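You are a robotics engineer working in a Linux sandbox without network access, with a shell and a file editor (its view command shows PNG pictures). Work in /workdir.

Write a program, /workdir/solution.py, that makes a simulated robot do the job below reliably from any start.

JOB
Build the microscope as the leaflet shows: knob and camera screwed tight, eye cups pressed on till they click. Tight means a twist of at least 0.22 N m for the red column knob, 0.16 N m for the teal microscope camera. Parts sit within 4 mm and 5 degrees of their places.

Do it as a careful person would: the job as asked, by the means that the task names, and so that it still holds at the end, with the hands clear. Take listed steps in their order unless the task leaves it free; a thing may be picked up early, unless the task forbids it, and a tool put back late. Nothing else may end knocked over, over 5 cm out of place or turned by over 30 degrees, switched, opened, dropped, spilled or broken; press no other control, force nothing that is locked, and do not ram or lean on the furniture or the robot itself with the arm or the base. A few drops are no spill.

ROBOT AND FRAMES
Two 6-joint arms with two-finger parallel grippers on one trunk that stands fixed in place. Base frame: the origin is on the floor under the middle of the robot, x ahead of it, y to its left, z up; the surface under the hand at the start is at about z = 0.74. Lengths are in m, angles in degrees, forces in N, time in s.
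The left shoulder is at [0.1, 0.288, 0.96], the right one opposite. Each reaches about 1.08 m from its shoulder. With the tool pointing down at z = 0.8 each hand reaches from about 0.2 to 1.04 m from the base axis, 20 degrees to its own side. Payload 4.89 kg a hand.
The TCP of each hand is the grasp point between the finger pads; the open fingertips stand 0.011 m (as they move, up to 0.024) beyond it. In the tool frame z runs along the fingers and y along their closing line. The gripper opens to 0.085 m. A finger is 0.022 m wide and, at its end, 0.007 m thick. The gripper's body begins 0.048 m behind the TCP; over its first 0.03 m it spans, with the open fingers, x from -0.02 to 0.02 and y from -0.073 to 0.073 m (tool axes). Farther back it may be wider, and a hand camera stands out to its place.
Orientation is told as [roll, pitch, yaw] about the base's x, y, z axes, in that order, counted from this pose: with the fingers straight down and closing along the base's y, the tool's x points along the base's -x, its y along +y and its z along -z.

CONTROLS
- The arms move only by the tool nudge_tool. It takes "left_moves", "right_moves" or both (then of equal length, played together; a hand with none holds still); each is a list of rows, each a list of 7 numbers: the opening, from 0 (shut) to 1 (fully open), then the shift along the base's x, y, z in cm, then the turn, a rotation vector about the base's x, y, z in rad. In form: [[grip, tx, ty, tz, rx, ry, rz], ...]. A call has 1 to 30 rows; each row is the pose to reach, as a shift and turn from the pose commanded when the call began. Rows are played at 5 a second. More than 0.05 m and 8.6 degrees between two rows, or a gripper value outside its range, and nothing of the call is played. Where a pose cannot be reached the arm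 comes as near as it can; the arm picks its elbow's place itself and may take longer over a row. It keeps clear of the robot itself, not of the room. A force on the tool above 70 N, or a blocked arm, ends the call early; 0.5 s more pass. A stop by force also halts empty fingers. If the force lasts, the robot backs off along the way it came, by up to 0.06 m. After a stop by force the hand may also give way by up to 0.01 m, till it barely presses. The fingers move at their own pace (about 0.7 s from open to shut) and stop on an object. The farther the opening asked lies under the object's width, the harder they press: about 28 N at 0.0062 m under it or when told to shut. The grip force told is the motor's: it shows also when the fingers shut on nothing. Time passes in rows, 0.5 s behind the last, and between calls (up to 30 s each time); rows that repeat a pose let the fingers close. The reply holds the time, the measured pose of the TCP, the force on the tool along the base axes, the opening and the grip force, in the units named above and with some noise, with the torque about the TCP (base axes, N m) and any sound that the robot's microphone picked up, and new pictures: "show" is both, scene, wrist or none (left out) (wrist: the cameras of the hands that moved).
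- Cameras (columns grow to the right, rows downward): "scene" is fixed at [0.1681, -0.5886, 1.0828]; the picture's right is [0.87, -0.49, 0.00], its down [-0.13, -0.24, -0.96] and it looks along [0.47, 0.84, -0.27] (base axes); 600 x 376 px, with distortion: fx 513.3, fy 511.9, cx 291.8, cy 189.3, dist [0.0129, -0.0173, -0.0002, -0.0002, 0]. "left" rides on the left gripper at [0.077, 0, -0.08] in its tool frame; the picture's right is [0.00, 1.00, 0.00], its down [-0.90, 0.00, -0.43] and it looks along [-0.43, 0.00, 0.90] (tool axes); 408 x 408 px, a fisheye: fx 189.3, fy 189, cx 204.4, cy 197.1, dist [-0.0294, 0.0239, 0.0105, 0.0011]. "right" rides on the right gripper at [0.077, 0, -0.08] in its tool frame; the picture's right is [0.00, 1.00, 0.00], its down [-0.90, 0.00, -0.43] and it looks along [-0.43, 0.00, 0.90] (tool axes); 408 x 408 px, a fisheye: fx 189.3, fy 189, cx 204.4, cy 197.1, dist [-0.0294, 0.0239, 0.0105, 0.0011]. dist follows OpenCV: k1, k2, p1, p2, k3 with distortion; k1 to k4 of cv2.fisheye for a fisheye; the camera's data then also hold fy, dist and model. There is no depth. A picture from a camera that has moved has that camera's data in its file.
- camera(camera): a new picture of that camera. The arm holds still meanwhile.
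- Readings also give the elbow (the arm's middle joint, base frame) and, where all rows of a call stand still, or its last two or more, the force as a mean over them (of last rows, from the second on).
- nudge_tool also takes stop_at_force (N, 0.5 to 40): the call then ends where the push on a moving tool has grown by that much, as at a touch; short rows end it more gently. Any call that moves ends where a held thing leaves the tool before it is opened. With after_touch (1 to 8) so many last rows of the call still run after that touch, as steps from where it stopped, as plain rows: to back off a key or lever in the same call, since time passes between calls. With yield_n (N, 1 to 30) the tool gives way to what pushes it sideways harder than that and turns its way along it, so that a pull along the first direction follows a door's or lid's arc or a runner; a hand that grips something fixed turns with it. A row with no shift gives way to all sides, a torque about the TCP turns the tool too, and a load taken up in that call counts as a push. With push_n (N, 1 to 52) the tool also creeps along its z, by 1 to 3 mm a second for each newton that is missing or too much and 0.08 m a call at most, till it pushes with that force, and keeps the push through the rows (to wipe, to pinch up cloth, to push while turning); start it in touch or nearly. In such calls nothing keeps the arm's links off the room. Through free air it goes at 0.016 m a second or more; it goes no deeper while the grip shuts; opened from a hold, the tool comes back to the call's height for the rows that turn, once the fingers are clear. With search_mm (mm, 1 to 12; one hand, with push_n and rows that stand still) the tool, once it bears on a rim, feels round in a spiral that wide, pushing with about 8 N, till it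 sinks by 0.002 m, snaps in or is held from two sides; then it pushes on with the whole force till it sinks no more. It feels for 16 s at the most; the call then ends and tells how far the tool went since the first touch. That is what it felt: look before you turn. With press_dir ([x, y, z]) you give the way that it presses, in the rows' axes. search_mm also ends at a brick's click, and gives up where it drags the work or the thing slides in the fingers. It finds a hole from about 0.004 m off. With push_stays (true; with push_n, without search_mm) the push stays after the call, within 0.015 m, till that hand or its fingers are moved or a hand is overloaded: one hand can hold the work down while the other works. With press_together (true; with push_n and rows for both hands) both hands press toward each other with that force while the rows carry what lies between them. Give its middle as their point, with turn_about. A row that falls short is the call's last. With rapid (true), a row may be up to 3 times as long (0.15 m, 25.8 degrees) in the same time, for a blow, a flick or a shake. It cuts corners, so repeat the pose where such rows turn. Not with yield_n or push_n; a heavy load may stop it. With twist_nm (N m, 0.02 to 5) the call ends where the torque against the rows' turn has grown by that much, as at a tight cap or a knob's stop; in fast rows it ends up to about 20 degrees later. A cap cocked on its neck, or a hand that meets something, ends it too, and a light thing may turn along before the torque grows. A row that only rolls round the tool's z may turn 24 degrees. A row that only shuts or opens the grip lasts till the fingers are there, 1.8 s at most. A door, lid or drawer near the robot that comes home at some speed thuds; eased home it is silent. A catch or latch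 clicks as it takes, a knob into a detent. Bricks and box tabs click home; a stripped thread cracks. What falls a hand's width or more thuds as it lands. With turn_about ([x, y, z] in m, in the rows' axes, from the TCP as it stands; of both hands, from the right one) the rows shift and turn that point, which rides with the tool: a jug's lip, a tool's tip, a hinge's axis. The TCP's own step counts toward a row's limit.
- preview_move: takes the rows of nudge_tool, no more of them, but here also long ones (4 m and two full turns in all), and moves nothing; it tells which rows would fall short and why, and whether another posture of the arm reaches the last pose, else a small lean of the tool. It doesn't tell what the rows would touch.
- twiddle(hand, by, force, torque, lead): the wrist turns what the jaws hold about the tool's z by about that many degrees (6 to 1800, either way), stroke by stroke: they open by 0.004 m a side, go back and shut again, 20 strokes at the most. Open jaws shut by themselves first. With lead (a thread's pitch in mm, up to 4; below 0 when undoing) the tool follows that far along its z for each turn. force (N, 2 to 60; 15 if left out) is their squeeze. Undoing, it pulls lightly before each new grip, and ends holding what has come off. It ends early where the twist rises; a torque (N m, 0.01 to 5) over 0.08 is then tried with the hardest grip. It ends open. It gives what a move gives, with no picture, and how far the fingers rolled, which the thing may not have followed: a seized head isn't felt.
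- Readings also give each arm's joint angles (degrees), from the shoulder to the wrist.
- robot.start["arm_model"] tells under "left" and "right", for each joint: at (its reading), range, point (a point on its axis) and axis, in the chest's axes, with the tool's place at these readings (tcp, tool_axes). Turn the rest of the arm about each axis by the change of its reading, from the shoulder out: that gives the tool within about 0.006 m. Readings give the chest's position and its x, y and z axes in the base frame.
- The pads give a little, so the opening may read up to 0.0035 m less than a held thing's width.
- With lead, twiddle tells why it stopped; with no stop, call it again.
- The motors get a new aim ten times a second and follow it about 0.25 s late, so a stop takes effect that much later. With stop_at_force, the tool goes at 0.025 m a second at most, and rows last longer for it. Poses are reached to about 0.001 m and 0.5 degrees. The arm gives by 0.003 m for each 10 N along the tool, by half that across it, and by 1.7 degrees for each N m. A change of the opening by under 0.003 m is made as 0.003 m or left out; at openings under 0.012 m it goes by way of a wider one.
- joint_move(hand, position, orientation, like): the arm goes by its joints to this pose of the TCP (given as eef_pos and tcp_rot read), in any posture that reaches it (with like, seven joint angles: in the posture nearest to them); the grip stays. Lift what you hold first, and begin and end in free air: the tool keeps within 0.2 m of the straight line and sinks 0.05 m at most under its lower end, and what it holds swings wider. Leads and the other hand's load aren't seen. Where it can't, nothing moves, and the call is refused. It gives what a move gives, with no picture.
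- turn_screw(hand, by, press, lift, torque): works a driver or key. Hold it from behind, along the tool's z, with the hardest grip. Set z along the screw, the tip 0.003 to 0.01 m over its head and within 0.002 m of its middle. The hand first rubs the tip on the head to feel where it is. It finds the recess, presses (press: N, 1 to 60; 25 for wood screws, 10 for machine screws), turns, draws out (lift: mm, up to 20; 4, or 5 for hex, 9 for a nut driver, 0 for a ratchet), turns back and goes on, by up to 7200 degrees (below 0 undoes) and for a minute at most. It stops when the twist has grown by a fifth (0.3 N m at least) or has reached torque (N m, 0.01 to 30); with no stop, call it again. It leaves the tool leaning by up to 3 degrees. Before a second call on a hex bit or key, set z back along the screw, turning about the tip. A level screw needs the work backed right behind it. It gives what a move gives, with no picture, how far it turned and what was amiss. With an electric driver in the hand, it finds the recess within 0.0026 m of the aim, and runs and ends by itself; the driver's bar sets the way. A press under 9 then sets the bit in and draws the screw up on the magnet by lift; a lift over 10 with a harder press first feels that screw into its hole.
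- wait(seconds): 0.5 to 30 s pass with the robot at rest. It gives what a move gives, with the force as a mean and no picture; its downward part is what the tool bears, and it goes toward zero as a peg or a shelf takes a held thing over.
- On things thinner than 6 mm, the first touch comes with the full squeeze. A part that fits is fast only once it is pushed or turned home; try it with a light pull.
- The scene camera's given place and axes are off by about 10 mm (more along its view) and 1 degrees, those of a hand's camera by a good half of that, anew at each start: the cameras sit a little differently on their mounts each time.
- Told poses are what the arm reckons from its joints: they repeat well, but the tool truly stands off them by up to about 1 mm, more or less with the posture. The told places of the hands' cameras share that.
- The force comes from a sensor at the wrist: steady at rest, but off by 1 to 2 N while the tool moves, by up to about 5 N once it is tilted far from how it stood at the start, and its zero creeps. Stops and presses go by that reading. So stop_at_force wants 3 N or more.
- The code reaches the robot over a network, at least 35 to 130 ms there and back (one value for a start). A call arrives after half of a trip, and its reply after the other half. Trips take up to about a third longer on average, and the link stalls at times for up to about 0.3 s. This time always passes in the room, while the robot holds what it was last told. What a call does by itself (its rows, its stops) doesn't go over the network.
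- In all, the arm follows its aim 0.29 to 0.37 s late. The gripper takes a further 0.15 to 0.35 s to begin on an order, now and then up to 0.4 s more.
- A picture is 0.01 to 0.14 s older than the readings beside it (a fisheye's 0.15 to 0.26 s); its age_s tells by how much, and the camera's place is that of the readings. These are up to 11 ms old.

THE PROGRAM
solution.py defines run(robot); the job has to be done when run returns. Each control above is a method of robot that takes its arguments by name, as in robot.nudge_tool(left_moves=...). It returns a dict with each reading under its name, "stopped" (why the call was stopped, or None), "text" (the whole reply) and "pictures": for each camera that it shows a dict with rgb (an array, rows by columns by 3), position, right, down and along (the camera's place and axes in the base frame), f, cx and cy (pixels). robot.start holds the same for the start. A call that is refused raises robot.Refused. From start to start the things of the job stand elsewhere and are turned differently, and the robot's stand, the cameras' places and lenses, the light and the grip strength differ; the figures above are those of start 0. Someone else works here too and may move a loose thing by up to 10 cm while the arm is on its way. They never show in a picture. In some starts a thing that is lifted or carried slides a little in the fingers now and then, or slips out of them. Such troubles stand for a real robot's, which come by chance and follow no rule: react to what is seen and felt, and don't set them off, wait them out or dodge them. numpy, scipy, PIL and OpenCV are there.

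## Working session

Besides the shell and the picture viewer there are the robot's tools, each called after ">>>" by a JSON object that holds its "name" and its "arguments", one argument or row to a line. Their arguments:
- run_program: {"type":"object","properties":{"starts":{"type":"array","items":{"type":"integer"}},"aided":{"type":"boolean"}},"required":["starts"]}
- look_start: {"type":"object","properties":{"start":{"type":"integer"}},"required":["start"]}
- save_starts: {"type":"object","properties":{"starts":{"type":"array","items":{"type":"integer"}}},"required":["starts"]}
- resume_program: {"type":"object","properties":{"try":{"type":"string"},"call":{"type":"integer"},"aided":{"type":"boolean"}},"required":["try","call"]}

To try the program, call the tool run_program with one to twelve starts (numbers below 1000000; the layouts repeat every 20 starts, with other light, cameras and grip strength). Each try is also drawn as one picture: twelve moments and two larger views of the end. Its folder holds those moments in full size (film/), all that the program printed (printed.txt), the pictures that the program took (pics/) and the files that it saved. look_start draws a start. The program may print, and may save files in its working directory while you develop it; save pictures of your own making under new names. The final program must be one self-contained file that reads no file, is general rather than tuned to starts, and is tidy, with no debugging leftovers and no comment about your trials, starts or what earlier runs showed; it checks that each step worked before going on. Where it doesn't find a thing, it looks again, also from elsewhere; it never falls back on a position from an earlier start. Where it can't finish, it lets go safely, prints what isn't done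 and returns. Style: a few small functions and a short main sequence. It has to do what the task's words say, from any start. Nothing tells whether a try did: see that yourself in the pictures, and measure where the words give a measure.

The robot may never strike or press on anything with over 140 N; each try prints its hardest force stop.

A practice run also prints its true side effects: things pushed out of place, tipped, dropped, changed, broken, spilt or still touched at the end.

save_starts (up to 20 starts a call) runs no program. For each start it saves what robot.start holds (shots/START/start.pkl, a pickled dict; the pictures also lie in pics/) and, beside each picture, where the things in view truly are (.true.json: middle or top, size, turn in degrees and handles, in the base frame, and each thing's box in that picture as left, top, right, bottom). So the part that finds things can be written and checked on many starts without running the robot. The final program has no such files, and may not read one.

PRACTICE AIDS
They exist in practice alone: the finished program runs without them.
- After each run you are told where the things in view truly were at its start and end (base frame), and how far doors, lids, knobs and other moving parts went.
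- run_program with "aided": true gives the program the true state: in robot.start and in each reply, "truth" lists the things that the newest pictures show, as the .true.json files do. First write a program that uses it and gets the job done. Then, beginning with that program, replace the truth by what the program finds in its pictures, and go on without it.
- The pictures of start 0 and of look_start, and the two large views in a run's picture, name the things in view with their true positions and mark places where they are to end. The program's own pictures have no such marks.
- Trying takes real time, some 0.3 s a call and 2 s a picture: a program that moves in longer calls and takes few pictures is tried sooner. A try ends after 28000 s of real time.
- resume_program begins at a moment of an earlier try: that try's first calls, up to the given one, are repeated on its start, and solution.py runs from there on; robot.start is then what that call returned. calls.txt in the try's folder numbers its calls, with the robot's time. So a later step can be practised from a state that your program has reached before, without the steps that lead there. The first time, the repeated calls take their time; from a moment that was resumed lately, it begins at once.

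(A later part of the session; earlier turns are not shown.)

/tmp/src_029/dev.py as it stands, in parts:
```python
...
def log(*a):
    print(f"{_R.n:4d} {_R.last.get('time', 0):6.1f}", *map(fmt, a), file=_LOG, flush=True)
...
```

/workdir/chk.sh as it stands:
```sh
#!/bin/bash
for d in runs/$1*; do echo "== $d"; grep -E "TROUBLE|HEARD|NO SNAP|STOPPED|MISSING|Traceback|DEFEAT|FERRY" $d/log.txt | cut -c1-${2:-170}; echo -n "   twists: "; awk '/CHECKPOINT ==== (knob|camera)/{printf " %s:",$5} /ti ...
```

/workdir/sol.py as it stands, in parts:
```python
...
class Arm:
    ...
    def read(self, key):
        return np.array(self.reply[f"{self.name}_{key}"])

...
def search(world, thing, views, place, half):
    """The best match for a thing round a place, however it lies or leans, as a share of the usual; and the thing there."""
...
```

```bash
cd /workdir; ls runs | grep ^031; ./chk.sh 031 150; free -m
```

```text
031_start400
031_start401
031_start402
031_start403
031_start404
031_start405
031_start406
031_start407
031_start408
031_start416
031_start417
031_start419
== runs/031_start400
 254  619.2 STOPPED stopped in row 4 (left hand): the held thing left the tool; the commanded pose is now the measured one 45.60
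 254  619.2 TROUBLE the head slipped out of the hand
 298  832.2 STOPPED stopped in row 12 (left hand): the held thing left the tool; the commanded pose is now the measured one 0.00
 308  853.8 MISSING eyepiece 0.09
 308  853.8 MISSING camera 0.08
 308  853.8 MISSING eye cup 0.05
 338  972.4 plan 116.65 left head [-7.80 7.20 2.20 -166.30 0.00 68.88] 64 FERRY 171.89 90.00
 374 1100.6 TROUBLE the hand did not get hold of the eyepiece
 398 1191.7 plan 17.31 right eyepiece [-14.47 0.00 37.35 0.00 -60.00 0.00] 30 FERRY 89.77 0.00
   twists:  knob:sssssssss 0.22(h0.52) p20 p20 camera:ssssss 0.03(h-1.66) sock 0.70 -78.40]
== runs/031_start401
  56  144.0 STOPPED stopped in row 5 (left hand): the held thing left the tool; the commanded pose is now the measured one 27.20
  56  144.0 TROUBLE the board holder slipped out of the hand
 141  327.1 TROUBLE the hand did not get hold of the ring light
   twists:  knob:sssssssss 0.23(h0.23)
== runs/031_start402
 132  333.0 plan 5.53 left ring light [0.00 21.10 26.90 -7.85 -7.85 -89.75] 28.20 FERRY 0.00 0.00
 192  476.7 plan 4.00 left knob [-5.94 0.00 28.73 0.00 -20.00 0.00] 33.60 FERRY 0.00 0.00
 320  850.3 TROUBLE the eyepiece did not go in
 405 1061.7 plan 4.05 right camera [0.00 0.00 45.92 0.00 0.00 0.00] 37.80 FERRY 0.00 0.00
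 407 1071.9 TROUBLE something is not as it was
 417 1101.1 plan 4.05 right camera [0.00 0.00 45.92 0.00 0.00 0.00] 37.80 FERRY 0.00 0.00
   twists:  knob: knob:sssssssss 0.18(h0.42) p20 p20 camera: camera: camera:ssssss 0.03(h0.52) sock 0.71 -22.09]
== runs/031_start403
   twists:  knob:sssssssss 0.22(h0.52)
== runs/031_start404
 117  276.3 STOPPED heard: thud | stopped in row 7 (left hand): the held thing left the tool; the commanded pose is now the measured one 0.00
 117  276.3 HEARD heard: thud | stopped in row 7 (left hand): the held thing left the tool; the commanded pose is now the measured one [-49.18 500.97 
 117  276.3 TROUBLE the long spacer slipped out of the hand
 364  879.7 STOPPED stopped in row 1 (left hand): the held thing left the tool; the commanded pose is now the measured one 26.00
 380  916.1 plan 3.10 left camera [2.94 0.00 47.48 0.00 10.00 0.00] 37.80 FERRY 0.00 0.00
   twists:  knob:sssssssss 0.24(h1.12) p20 p20 camera: camera:ssssss 0.01(h-4.91) sock 0.41 -59.48]
== runs/031_start405
 117  283.8 plan 5.06 left ring light [0.00 21.10 26.90 -7.85 -7.85 -89.75] 28.20 FERRY 0.00 0.00
 281  673.0 TROUBLE the hand did not get hold of the eyepiece
   twists:  knob:sssssssss 0.22(h-0.18) p20 p20 camera:ssssss 0.01(h-4.12) sock 0.50 -127.00]
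== runs/031_start406
  71  177.3 TROUBLE the hand did not get hold of the jaw
 133  317.5 plan 5.56 left ring light [0.00 21.10 26.90 -7.85 7.85 89.75] 28.20 FERRY 0.00 0.00
   twists:  knob:sssssssss 0.31(h0.73) p20 p20 camera:sssss 0.01(h-4.27) sock 0.63 -133.08]
== runs/031_start407
 103  242.7 MISSING eyepiece 0.26
 103  242.7 TROUBLE something is not as it was
 112  263.5 MISSING eye cup 0.22
 137  326.7 plan 8.18 left ring light [0.00 29.10 26.90 -7.85 7.85 89.75] 28.20 FERRY 0.00 0.00
 279  643.9 plan 12.20 left head [11.75 30.08 55.67 -64.19 -17.20 -137.67] 30 FERRY 0.00 0.00
 339  810.1 STOPPED stopped in row 2 (left hand): the held thing left the tool; the commanded pose is now the measured one 32.00
 358  852.3 STOPPED stopped in row 2 (left hand): the held thing left the tool; the commanded pose is now the measured one 32.00
   twists:  knob:sssssssss 0.19(h0.52) p20 p20 camera:ssssss 0.02(h-3.92) sock 0.48 -81.69]
== runs/031_start408
  38  107.6 STOPPED heard: thud | stopped in row 10 (left hand): the held thing left the tool; the commanded pose is now the measured one 0.00
  38  107.6 HEARD heard: thud | stopped in row 10 (left hand): the held thing left the tool; the commanded pose is now the measured one [-7.43 595.22 
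  38  107.6 TROUBLE the heat pad slipped out of the hand
  79  225.8 TROUBLE the hand did not get hold of the board holder
 109  297.1 STOPPED heard: thud | stopped in row 7 (left hand): the held thing left the tool; the commanded pose is now the measured one 0.00
 109  297.1 HEARD heard: thud | stopped in row 7 (left hand): the held thing left the tool; the commanded pose is now the measured one [4.97 459.33 18
 109  297.1 TROUBLE the jaw slipped out of the hand
 183  469.9 TROUBLE the ring light slipped out of the hand
   twists: 
== runs/031_start416
 116  290.2 STOPPED heard: thud | stopped in row 5 (left hand): the held thing left the tool; the commanded pose is now the measured one 0.00
 116  290.2 HEARD heard: thud | stopped in row 5 (left hand): the held thing left the tool; the commanded pose is now the measured one [18.92 539.76 9
 116  290.2 TROUBLE the ring light slipped out of the hand
 332  810.1 STOPPED stopped in row 2 (left hand): the held thing left the tool; the commanded pose is now the measured one 33.30
 353  860.2 STOPPED heard: thud | stopped in row 9 (left hand): the held thing left the tool; the commanded pose is now the measured one 0.00
 353  860.2 HEARD heard: thud | stopped in row 9 (left hand): the held thing left the tool; the commanded pose is now the measured one [-6.44 551.33 3
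 353  860.2 TROUBLE the adapter slipped out of the hand
   twists:  knob:sssssssss 0.33(h1.12) p20 p20 camera:ssssss 0.01(h-4.16) sock 0.43 -167.46]
== runs/031_start417
  57  153.6 TROUBLE the heat pad does not sit right
 174  476.0 TROUBLE the ring light slipped out of the hand
   twists: 
== runs/031_start419
  35   93.0 plan 2.90 left heat pad [48.04 8.39 34.14 -41.38 19.74 36.94] 0 FERRY 0.00 0.00
  52  154.9 plan 0.61 left heat pad [55.71 3.05 34.75 -3.55 45.10 94.51] 0 FERRY 0.00 0.00
 387  957.6 TROUBLE something is not as it was
   twists:  knob:sssssssss 0.22(h0.35) p20 p20 camera: camera:ssssss 0.01(h-3.26) sock 0.52 -167.81]
               total        used        free      shared  buff/cache   available
Mem:            3984         343        3293          13         579        3640
Swap:              0           0           0
```

```bash
cd /workdir && for s in 401 403 408 417; do echo "=== $s"; ls -la --time-style=full-iso runs/031_start$s | awk '{print $5,$7,$9}' | sort -k2 | (head -3; echo ...; tail -5); tail -4 runs/031_start$s/log.txt | cut -c1-220; tail -2 runs/031_start$s/calls.txt 2>/dev/null; cat runs/031_start$s/printed.txt 2>/dev/null | tail -5; done; dmesg 2>/dev/null | tail -10
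```

```text
=== 401
  
88911 07:09:35.446472134 solution.py
4096 07:09:57.894963893 ..
...
 281  639.8 on seat 1 0.75 [-0.09 -0.17 0.97 -0.22 0.22 -0.05]
 281  639.8 released 0.77 [0.35 0.00 0.01 -0.03 0.16 -0.05]
 281  639.8 CHECKPOINT ==== head
 281  639.8 plan 0.27 left head [0.00 22.00 26.92 0.00 0.00 90.00] 56  0.00 0.45
board holder: the board holder slipped out of the hand
ring light: the hand did not get hold of the ring light
=== 403
  
88911 07:09:13.211829778 solution.py
0 07:09:13.795768831 printed.txt
...
 267  609.8 hold 0.57 117.17 [-0.52 0.40] loose 0.62 126.80 [-0.03 0.31 -1.21 -0.00 0.10 0.04] 29.60 
 267  609.8 stack 0.66 [0.13 0.00 0.00 -0.00 0.00 0.25]
 267  609.8 host 0.64 [0.02 -0.13 0.00 -0.00 0.00 0.21]
 270  619.0 lower -3 at [0.52 0.50 -0.76 0.11 -0.20 0.08] [-3.20 -1.60 4.00 0.00 0.05 0.00] 
=== 408
  
88911 07:09:13.645939226 solution.py
4096 07:09:57.894963893 ..
...
 183  469.9 CHECKPOINT ==== ring light
 192  489.2 on seat 4 0.23 [0.19 -0.11 5.72 0.77 0.71 -0.67]
 201  511.0 again ring light 0.51 [0.11 0.10 0.09 0.09 0.09 0.08 0.08 0.08 0.08 0.07 0.07 0.07 0.07 0.07 0.07 0.06 0.06 0.06 0.06 0.06 0.06 0.06 0.06 0.06 0.05 0.04 0.04 0.04 0.04 0.03 0.00 0.00 0.00 0.00 0.00 0.10 0.11]
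 210  561.6 again ring light 0.51 [0.10 0.09 0.09 0.09 0.08 0.08 0.08 0.08 0.08 0.08 0.07 0.07 0.07 0.07 0.07 0.07 0.07 0.07 0.07 0.07 0.07 0.07 0.07 0.07 0.06 0.06 0.06 0.06 0.06 0.06 0.05 0.05 0.04 0.04 0.03 0.00 0.00 
heat pad: the heat pad slipped out of the hand
board holder: the hand did not get hold of the board holder
jaw: the jaw slipped out of the hand
ring light: the ring light slipped out of the hand
=== 417
  
88911 07:09:12.968586640 solution.py
4096 07:09:57.894963893 ..
...
 174  476.0 CHECKPOINT ==== ring light
 183  495.8 on seat 4 0.16 [0.23 -0.05 -3.49 2.08 0.33 1.25]
 192  518.4 again ring light 0.40 [0.08 0.07 0.07 0.07 0.06 0.06 0.06 0.06 0.06 0.06 0.06 0.06 0.05 0.05 0.05 0.05 0.05 0.05 0.05 0.04 0.04 0.04 0.04 0.04 0.04 0.04 0.03 0.03 0.03 0.03 0.02 0.02 0.02 0.01 0.01 0.00 0.00 
 201  569.8 again ring light 0.40 [0.07 0.07 0.07 0.06 0.06 0.06 0.06 0.06 0.06 0.06 0.06 0.06 0.05 0.05 0.05 0.05 0.05 0.05 0.05 0.05 0.05 0.05 0.04 0.04 0.04 0.04 0.04 0.03 0.03 0.03 0.03 0.03 0.03 0.03 0.01 0.00 0.00 
heat pad: the heat pad does not sit right
ring light: the ring light slipped out of the hand
```

```bash
cd /workdir && for d in runs/031_*; do echo -n "$d  first pic: "; ls -l --time-style=full-iso $d/pics | awk 'NR>1{print substr($7,1,8)}' | sort | sed -n '1p;$p' | tr '\n' ' '; echo -n " n="; ls $d/pics | wc -l; done; uptime; ps aux --sort=-rss | head -5
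```

```text
runs/031_start400  first pic: 00:00:00 00:00:00  n=246
runs/031_start401  first pic: 00:00:00 00:00:00  n=126
runs/031_start402  first pic: 00:00:00 00:00:00  n=200
runs/031_start403  first pic: 00:00:00 00:00:00  n=116
runs/031_start404  first pic: 00:00:00 00:00:00  n=182
runs/031_start405  first pic: 00:00:00 00:00:00  n=166
runs/031_start406  first pic: 00:00:00 00:00:00  n=166
runs/031_start407  first pic: 00:00:00 00:00:00  n=180
runs/031_start408  first pic: 00:00:00 00:00:00  n=146
runs/031_start416  first pic: 00:00:00 00:00:00  n=186
runs/031_start417  first pic: 00:00:00 00:00:00  n=140
runs/031_start419  first pic: 00:00:00 00:00:00  n=188
 08:18:53 up 16:08,  0 users,  load average: 0.26, 0.15, 2.38
USER       PID %CPU %MEM    VSZ   RSS TTY      STAT START   TIME COMMAND
root         1  0.1  0.3  64144 12836 ?        S<Ll Dec24   1:54 /process_api --firecracker-init --addr 0.0.0.0:2024 --max-ws-buffer-size 32768 --block-local-connections --log-vsock-port 5002 --control-vsock-port 5001 --listen-vsock-port 2024 --tcp-readiness-only --auth-required
agent    18907  0.0  0.1   7112  4236 ?        R    08:18   0:00 ps aux --sort=-rss
agent      439  0.0  0.0   6084  3592 ?        Ss   Dec24   0:01 bash /dev/fd/3
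```

```bash
cd /workdir && for s in 408 417; do echo "=== $s"; awk '/==== ring light/{f=1} f' runs/031_start$s/log.txt | sed -E 's/\[[0-9. ]{100,}\]/[..]/' | cut -c1-260; ls runs/031_start$s/pics | grep png | tail -22 | tr '\n' ' '; done; cat st.py rv.py
```

```text
=== 408
 171  436.3 CHECKPOINT ==== ring light
 171  436.3 plan 5.21 left ring light [-0.00 9.07 27.66 23.51 -23.51 87.75] 28.20  0.00 0.00
 173  446.7 rival 338.31 338.31 [0.00 -0.00 0.00 0.00 0.00 0.00]
 173  446.7 before grasp 0.83 [-0.14 -0.25 0.00 0.00 0.00 -0.07]
 176  453.5 gripped None 28.00 [24.60] [-1.40 0.10 -1.80 0.01 -0.10 -0.10] [-0.09 -0.23 0.36 0.13 0.00 0.31]
 179  461.7 hold 0.18 94.59 [0.48 -0.47] loose 0.58 303.16 [2.44 -0.03 3.94 0.08 -0.78 0.14] 28.00 SLID
 179  461.7 stack 0.71 [-0.19 0.51 0.00 0.00 0.00 -0.07]
 182  466.9 lower 96 at [0.34 -0.59 96.96 0.08 -0.26 -0.05] [-1.10 -3.10 4.00 0.37 0.20 0.25] 
 183  469.9 TROUBLE the ring light slipped out of the hand
 183  469.9 CHECKPOINT ==== ring light
 192  489.2 on seat 4 0.23 [0.19 -0.11 5.72 0.77 0.71 -0.67]
 201  511.0 again ring light 0.51 [..] [578.76 58.39 838.72] 112.88 [-156.62 -177.09 98.72 -64.65 97.15 36.82]
 210  561.6 again ring light 0.51 [..] [838.96 353.01 795.74] 86.07 [103.59 117.53 55.74 -33.55 106.44 115.51]
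187_left.png 189_left.png 196_left.png 205_left.png 207_left.png 214_left.png 220_left.png 222_left.png 224_left.png 228_left.png 230_left.png 232_left.png 234_left.png 237_left.png 240_left.png 242_left.png 244_left.png 247_left.png 250_left.png 252_left.png 254_left.png 257_left.png === 417
 163  452.4 CHECKPOINT ==== ring light
 163  452.4 plan 3.47 left ring light [-0.00 11.89 27.68 15.69 -15.69 89.00] 28.20  0.00 0.00
 165  456.9 rival 248.47 249.40 [0.00 -0.00 0.00 0.00 0.00 -0.01]
 165  456.9 before grasp 0.59 [0.34 -0.08 0.00 0.00 0.00 -0.05]
 168  464.2 gripped None 28.10 [43.40] [-0.40 -0.10 1.60 -0.04 0.12 0.03] [0.07 0.04 0.08 -0.00 0.00 -0.06]
 171  469.3 hold 0.60 329.45 [-0.12 0.04] loose 0.66 363.22 [-0.11 0.15 0.04 -0.07 0.38 -0.20] 28.10 
 171  469.3 stack 0.27 [0.40 -0.78 0.00 0.00 0.00 0.64]
 174  476.0 TROUBLE the ring light slipped out of the hand
 174  476.0 CHECKPOINT ==== ring light
 183  495.8 on seat 4 0.16 [0.23 -0.05 -3.49 2.08 0.33 1.25]
 192  518.4 again ring light 0.40 [..] [755.49 398.59 840.82] 91.65 [17.37 152.82 100.82 -127.79 4.21 126.05]
 201  569.8 again ring light 0.40 [..] [739.50 231.47 787.24] 90.98 [1.38 -14.31 47.24 -89.59 10.54 6.74]
178_left.png 180_left.png 187_left.png 196_left.png 198_left.png 204_left.png 210_left.png 212_left.png 214_left.png 217_left.png 220_left.png 222_left.png 224_left.png 227_left.png 230_left.png 232_left.png 234_left.png 237_left.png 240_left.png 242_left.png 244_left.png 247_left.png """helpers: world from a snap or a state file"""
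import pickle,numpy as np,sys
import sol as S
from sol import *
from scipy.spatial.transform import Rotation as Rot
np.set_printoptions(precision=2,suppress=True,linewidth=170)
class R: start={}
def setpose(a,T,width=85):
    h=a.name;a.reply=dict(a.reply);a.reply.update({h+'_eef_pos':T[:3,3]/1000,h+'_tcp_rot':Rot.from_matrix((T@DOWN)[:3,:3]).as_euler('xyz',degrees=True),h+'_gripper_width':width/1000})
def restore(s):
    w=World.__new__(World);w.confirmed=set();w.tried=[];w.robot,w.arms,w.views,w.bench=R,[Arm(R,'left'),Arm(R,'right')],[],s['bench']
    w.room=[Thing(n,p,[Prism(*q) for q in sh]) for n,p,sh in s['room']]
    w.things=[Thing(n,p) for n,p in s['things']];w.built,w.builder=[w.things[i] for i in s['built']],w.arms[s['builder']]
    for t,u in zip(w.things,s.get('usual',())):t.usual=u
    for a,t in zip(w.arms,s['arms']):
        a.mount,a.opening,load,a.hold=t[0],*t[-3:];a.load=None if load is None else w.things[load]
        a.berth=max([a.pose_of([z*a.side,270,440,0,0,0]) for z in range(30,-70,-10)],key=lambda p:min(25,w.gap(a.body(p,85))));setpose(a,a.berth)
    for a in w.arms: a.berth = max([a.pose_of([z * a.side, 270, 440, 0, 0, 0]) for z in range(30, -70, -10)], key=lambda p: min(25, w.gap(a.body(p, 85))))
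    return w
def snaps(run):return pickle.load(open(f'/workdir/runs/{run}/snaps.pkl','rb'))
def at(s):
    w=restore(s['state']);a=w.arms[s['hand']=='right'];setpose(a,s['tool'],s['width']);return w,a,View(a,s['picture'])
def crop(v,P,size=110,out=420,things=(),others=()):
    """perspective view at point P, with edges of things"""
    T=v.pose;z=P-T[:3,3];d=norm(z);z=z/d;x=np.cross(T[:3,1],z);x/=norm(x);y=np.cross(z,x)
    u=(np.arange(out)-out/2+.5)*size/out;G=P+u[None,:,None]*x+u[:,None,None]*y
    im=sample(v.rgb,v.project(G),cv2.INTER_CUBIC);im=(255*(im/255.)**.7).astype(np.uint8)
    for t in things:
        pts,_=edges(t.shape,apply(inv(t.pose),T[:3,3]),1.5);W=apply(t.pose,pts);seen=np.ones(len(W),bool)
        for o in {t,*others}:seen&=~hidden(o,T[:3,3],W,-.4)
        Q=W[seen]-T[:3,3];Q=np.c_[Q@x,Q@y]/(Q@z)[:,None]*d*out/size+out/2-.5
        for q in Q:cv2.circle(im,(int(round(q[0])),int(round(q[1]))),0,(255,255,0),1)
    return im
def sheet(ims,cols,path='/workdir/v/a.png'):
    ims=list(ims)+[0*ims[0]]*(-len(ims)%cols)
    cv2.imwrite(path,np.vstack([np.hstack(ims[i:i+cols]) for i in range(0,len(ims),cols)])[:,:,::-1])
"""rebuild views of a run from its pics"""
import st,pickle,glob,json,re
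from sol import *
def state_at(run,call):
    fs=sorted(glob.glob(f'runs/{run}/state_*.pkl'),key=lambda f:int(f.split('_')[-1][:-4]))
    f=[f for f in fs if int(f.split('_')[-1][:-4])<=call][-1];s=pickle.load(open(f,'rb'));w=st.restore(s)
    for i in s.get('missing',()):w.things[i].missing=True
    return w
def campose(c):
    T=np.eye(4);T[:3,:3]=np.c_[c['right'],c['down'],c['along']];U,_,V=np.linalg.svd(T[:3,:3]);T[:3,:3]=U@V;T[:3,3]=1000*np.array(c['position']);return T
def pics(run):
    cams=[int(l.split()[0]) for l in open(f'runs/{run}/calls.txt') if l.rstrip().endswith('camera')]
    fs=[f for f in sorted(glob.glob(f'runs/{run}/pics/*.json')) if '/000_' not in f]
    assert len(cams)==len(fs),(len(cams),len(fs))
    return dict(zip(cams,fs))
def views(run,w,lo,hi,width=85):
    told={}
    for c in pickle.load(open(f'runs/{run}/views.pkl','rb'))[2:]:told[c['hand']]=inv(c['tool'])@campose(c)
    V=[]
    for n,f in pics(run).items():
        if lo<=n<=hi:
            c=json.load(open(f));c['rgb']=cv2.imread(f[:-4]+'png')[:,:,::-1].copy();h=f.split('_')[-1][:-5];a=w.arms[h=='right']
            st.setpose(a,campose(c)@inv(told[h]),width);V.append(View(a,c));V[-1].n=n
    return V
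```

```bash
cd /workdir && export OMP_NUM_THREADS=1 OPENBLAS_NUM_THREADS=1 && ls runs/031_start408 | tr '\n' ' '; python - <<'E'
import cv2,numpy as np,glob
rows=[]
for s,ns in ((408,['189','196','205','207','214','220','222','224']),(417,['180','187','196','198','204','210','212','214'])):
    ims=[cv2.imread(f'runs/031_start{s}/pics/{n}_left.png') for n in ns]
    ims=[(255*(i/255.)**.7).astype(np.uint8) for i in ims]
    for i,n in zip(ims,ns): cv2.putText(i,f'{s} {n}',(5,20),0,.6,(0,255,255),2)
    rows+= [np.hstack(ims[:4]),np.hstack(ims[4:])]
cv2.imwrite('v/a.png',np.vstack(rows))
E
```

```text
log.txt pics printed.txt solution.py state_102.pkl state_109.pkl state_141.pkl state_155.pkl state_171.pkl state_183.pkl state_31.pkl state_38.pkl state_72.pkl state_79.pkl views.pkl 
```

View /workdir/v/a.png

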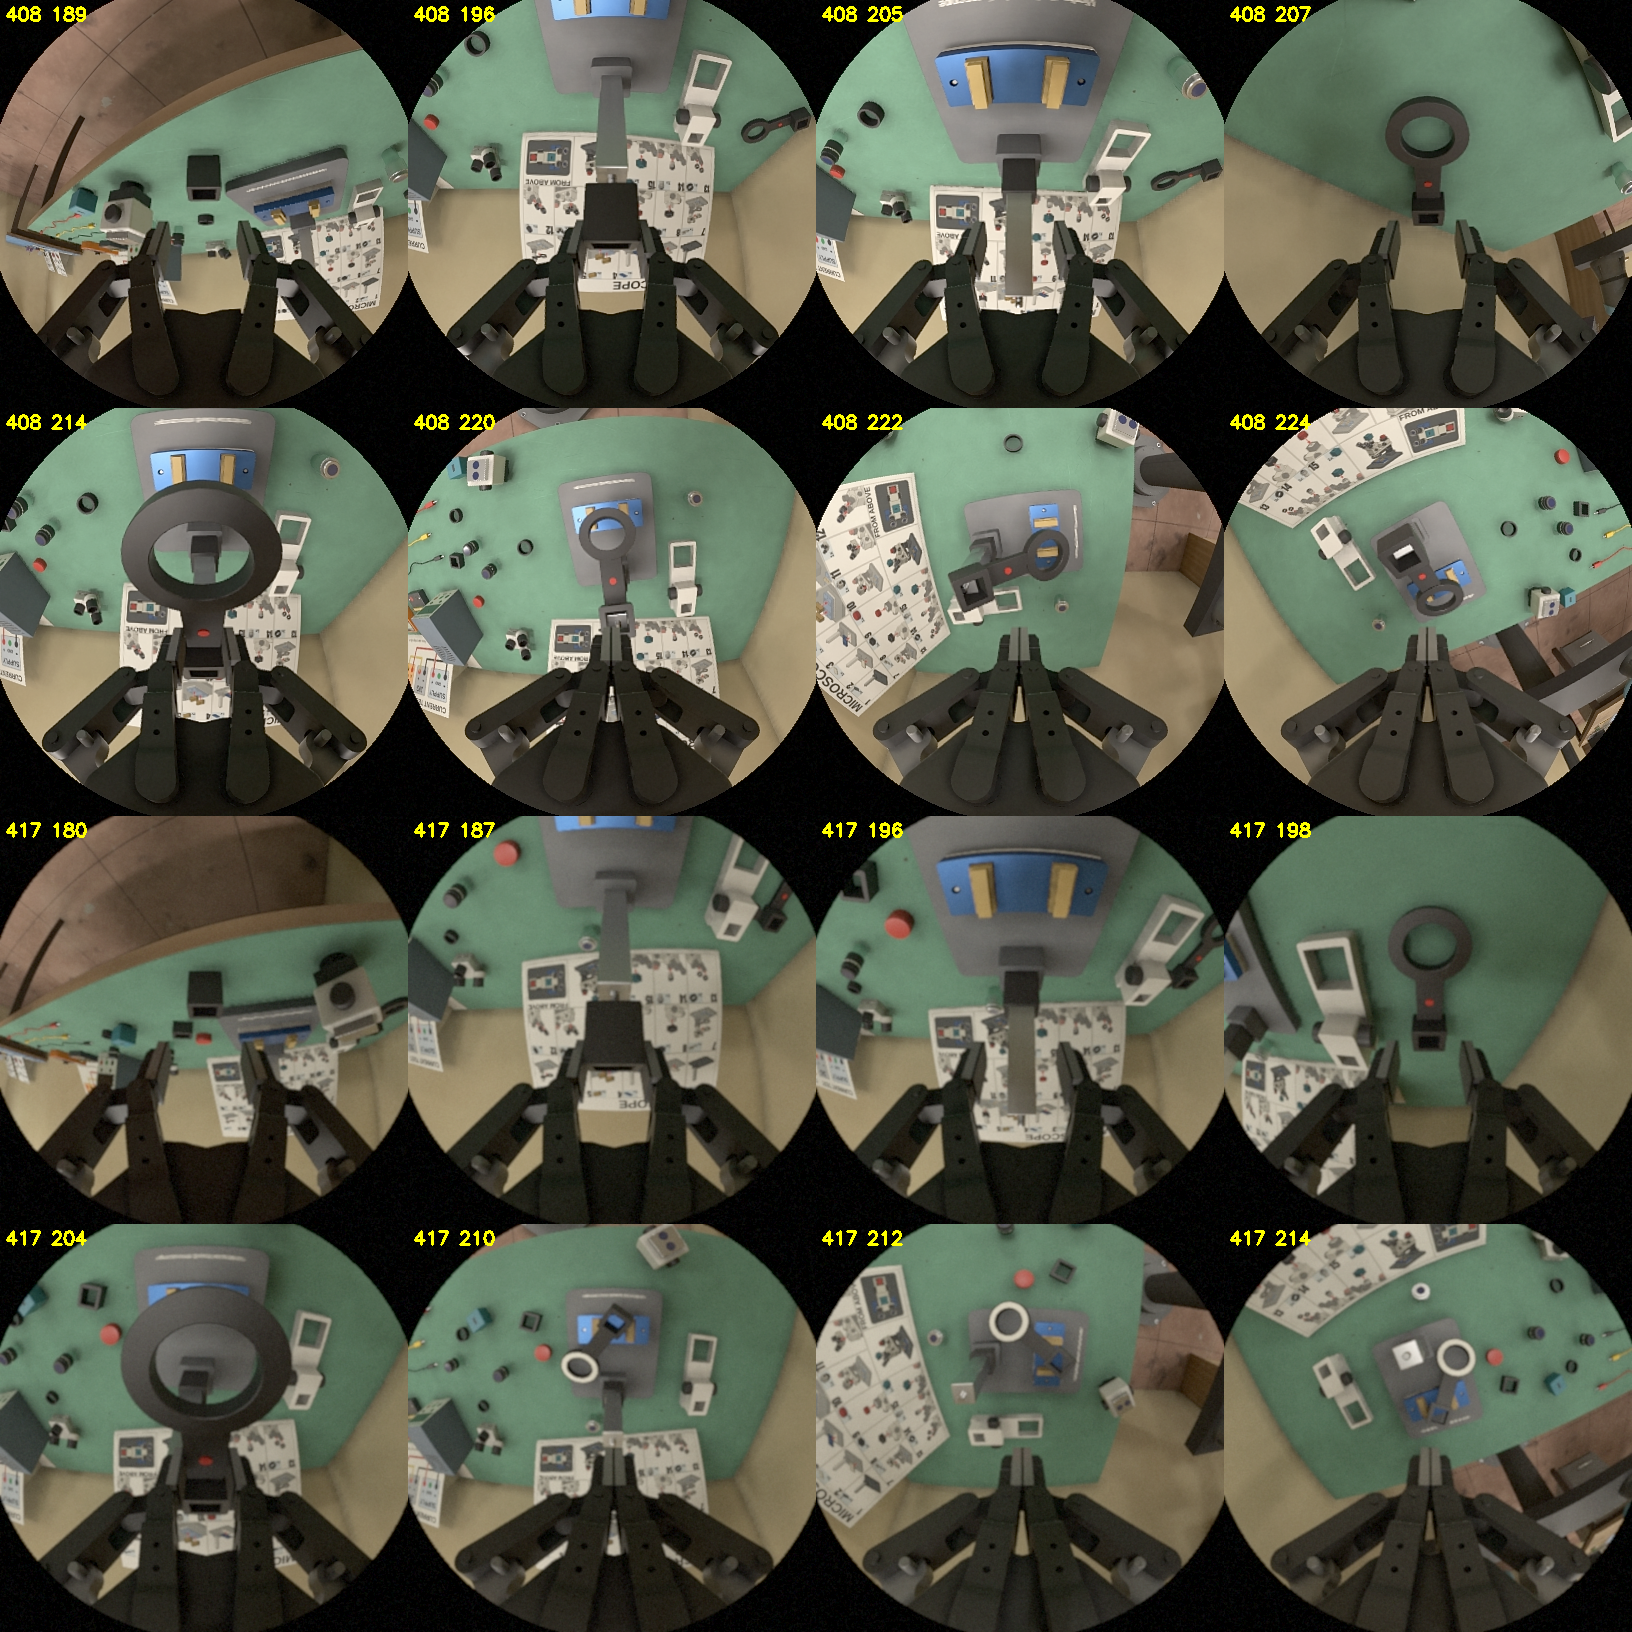

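```bash
cd /workdir && cat > t_slips.py <<'E'
import glob,re
n=0
for d in sorted(glob.glob('runs/0*')):
    try: L=open(d+'/log.txt').read().splitlines()
    except: continue
    g=None
    for i,l in enumerate(L):
        w=l.split()
        if len(w)>2 and w[2]=='gripped': g=(int(w[0]),float(w[1]),w[4],w[5]); mid=[]
        elif g and len(w)>2 and w[2] in('hold','lower','search'): mid.append(w[2]+('!' if 'SLID' in l else ''))
        if 'slipped' in l and 'TROUBLE' in l and g:
            prev=[x for x in L[max(0,i-4):i] if 'STOPPED' in x and x.split()[0]==w[0]]
            row=re.search(r'row (\d+)',prev[0])[1] if prev else '-'
            print(d[5:],' '.join(w[4:-5]),'calls',int(w[0])-g[0],'dt %.1f'%(float(w[1])-g[1]),'row',row,'w',prev[0].split()[-1] if prev else '-',g[3],mid)
E
python t_slips.py; grep -h -A3 "==== ring light" runs/0{16,17,18,21,31}*/log.txt | grep -c plan
```

```text
014_start102 ring light calls 1 dt 1.3 row 4 w 0.00 [39.90] []
014_start102 knob calls 2 dt 3.1 row 5 w 0.00 [39.40] []
014_start102 zoom body calls 2 dt 3.1 row 4 w 0.80 [39.60] []
016_start102 heat pad calls 2 dt 2.7 row 3 w 11.50 [39.10] []
016_start102 knob calls 2 dt 3.6 row 7 w 0.00 [39.40] []
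016_start114 jaw calls 1 dt 1.4 row 4 w 0.00 [27.00] []
016_start114 focus arm calls 2 dt 3.2 row 5 w 0.00 [26.80] []
016_start115 head calls 1 dt 1.8 row 4 w 0.00 [32.70] []
016_start117 zoom body calls 1 dt 1.5 row 4 w 45.60 [42.30] []
016_start117 zoom body calls 1 dt 1.5 row 4 w 45.10 [42.20] []
016_start117 eye cup calls 2 dt 2.5 row 2 w 32.00 [1.10] []
017_start116 eyepiece calls 2 dt 24.1 row 4 w 0.00 [29.80] []
018_start203 knob calls 2 dt 3.9 row 8 w 0.00 [30.50] []
018_start203 zoom body calls 2 dt 3.5 row 6 w 42.00 [30.50] []
018_start216 focus arm calls 2 dt 3.1 row 5 w 18.90 [43.30] []
021_start211 heat pad calls 2 dt 3.2 row 4 w 0.00 [34.60] []
021_start211 jaw calls 2 dt 3.8 row 8 w 0.00 [34.70] []
021_start211 eyepiece calls 2 dt 3.4 row 5 w 0.00 [34.10] []
021_start211 camera calls 2 dt 4.6 row 12 w 0.00 [35.00] []
021_start218 eye cup calls 1 dt 1.3 row 4 w 24.80 [1.60] []
027_start301 head calls 2 dt 3.0 row 4 w 25.60 [27.30] []
027_start301 adapter calls 2 dt 3.1 row 5 w 0.00 [27.50] []
027_start303 eyepiece calls 2 dt 3.2 row 5 w 0.00 [36.00] []
027_start303 camera calls 2 dt 7.4 row 26 w 0.00 [35.40] []
027_start316 heat pad calls 2 dt 3.5 row 7 w 0.00 [35.40] []
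030_start301 eye cup calls 21 dt 40.9 row - w - [1.40] ['hold', 'lower']
031_start400 head calls 1 dt 1.3 row 4 w 45.60 [33.10] []
031_start401 board holder calls 2 dt 2.9 row 5 w 27.20 [37.40] []
031_start404 long spacer calls 2 dt 3.4 row 7 w 0.00 [26.40] []
031_start408 heat pad calls 2 dt 4.4 row 10 w 0.00 [24.60] []
031_start408 jaw calls 2 dt 3.4 row 7 w 0.00 [25.10] []
031_start408 ring light calls 7 dt 16.4 row - w - [24.60] ['hold!', 'lower']
031_start416 ring light calls 2 dt 3.3 row 5 w 0.00 [26.50] []
031_start416 adapter calls 2 dt 4.3 row 9 w 0.00 [26.80] []
031_start417 ring light calls 6 dt 11.8 row - w - [43.40] ['hold']
54
```

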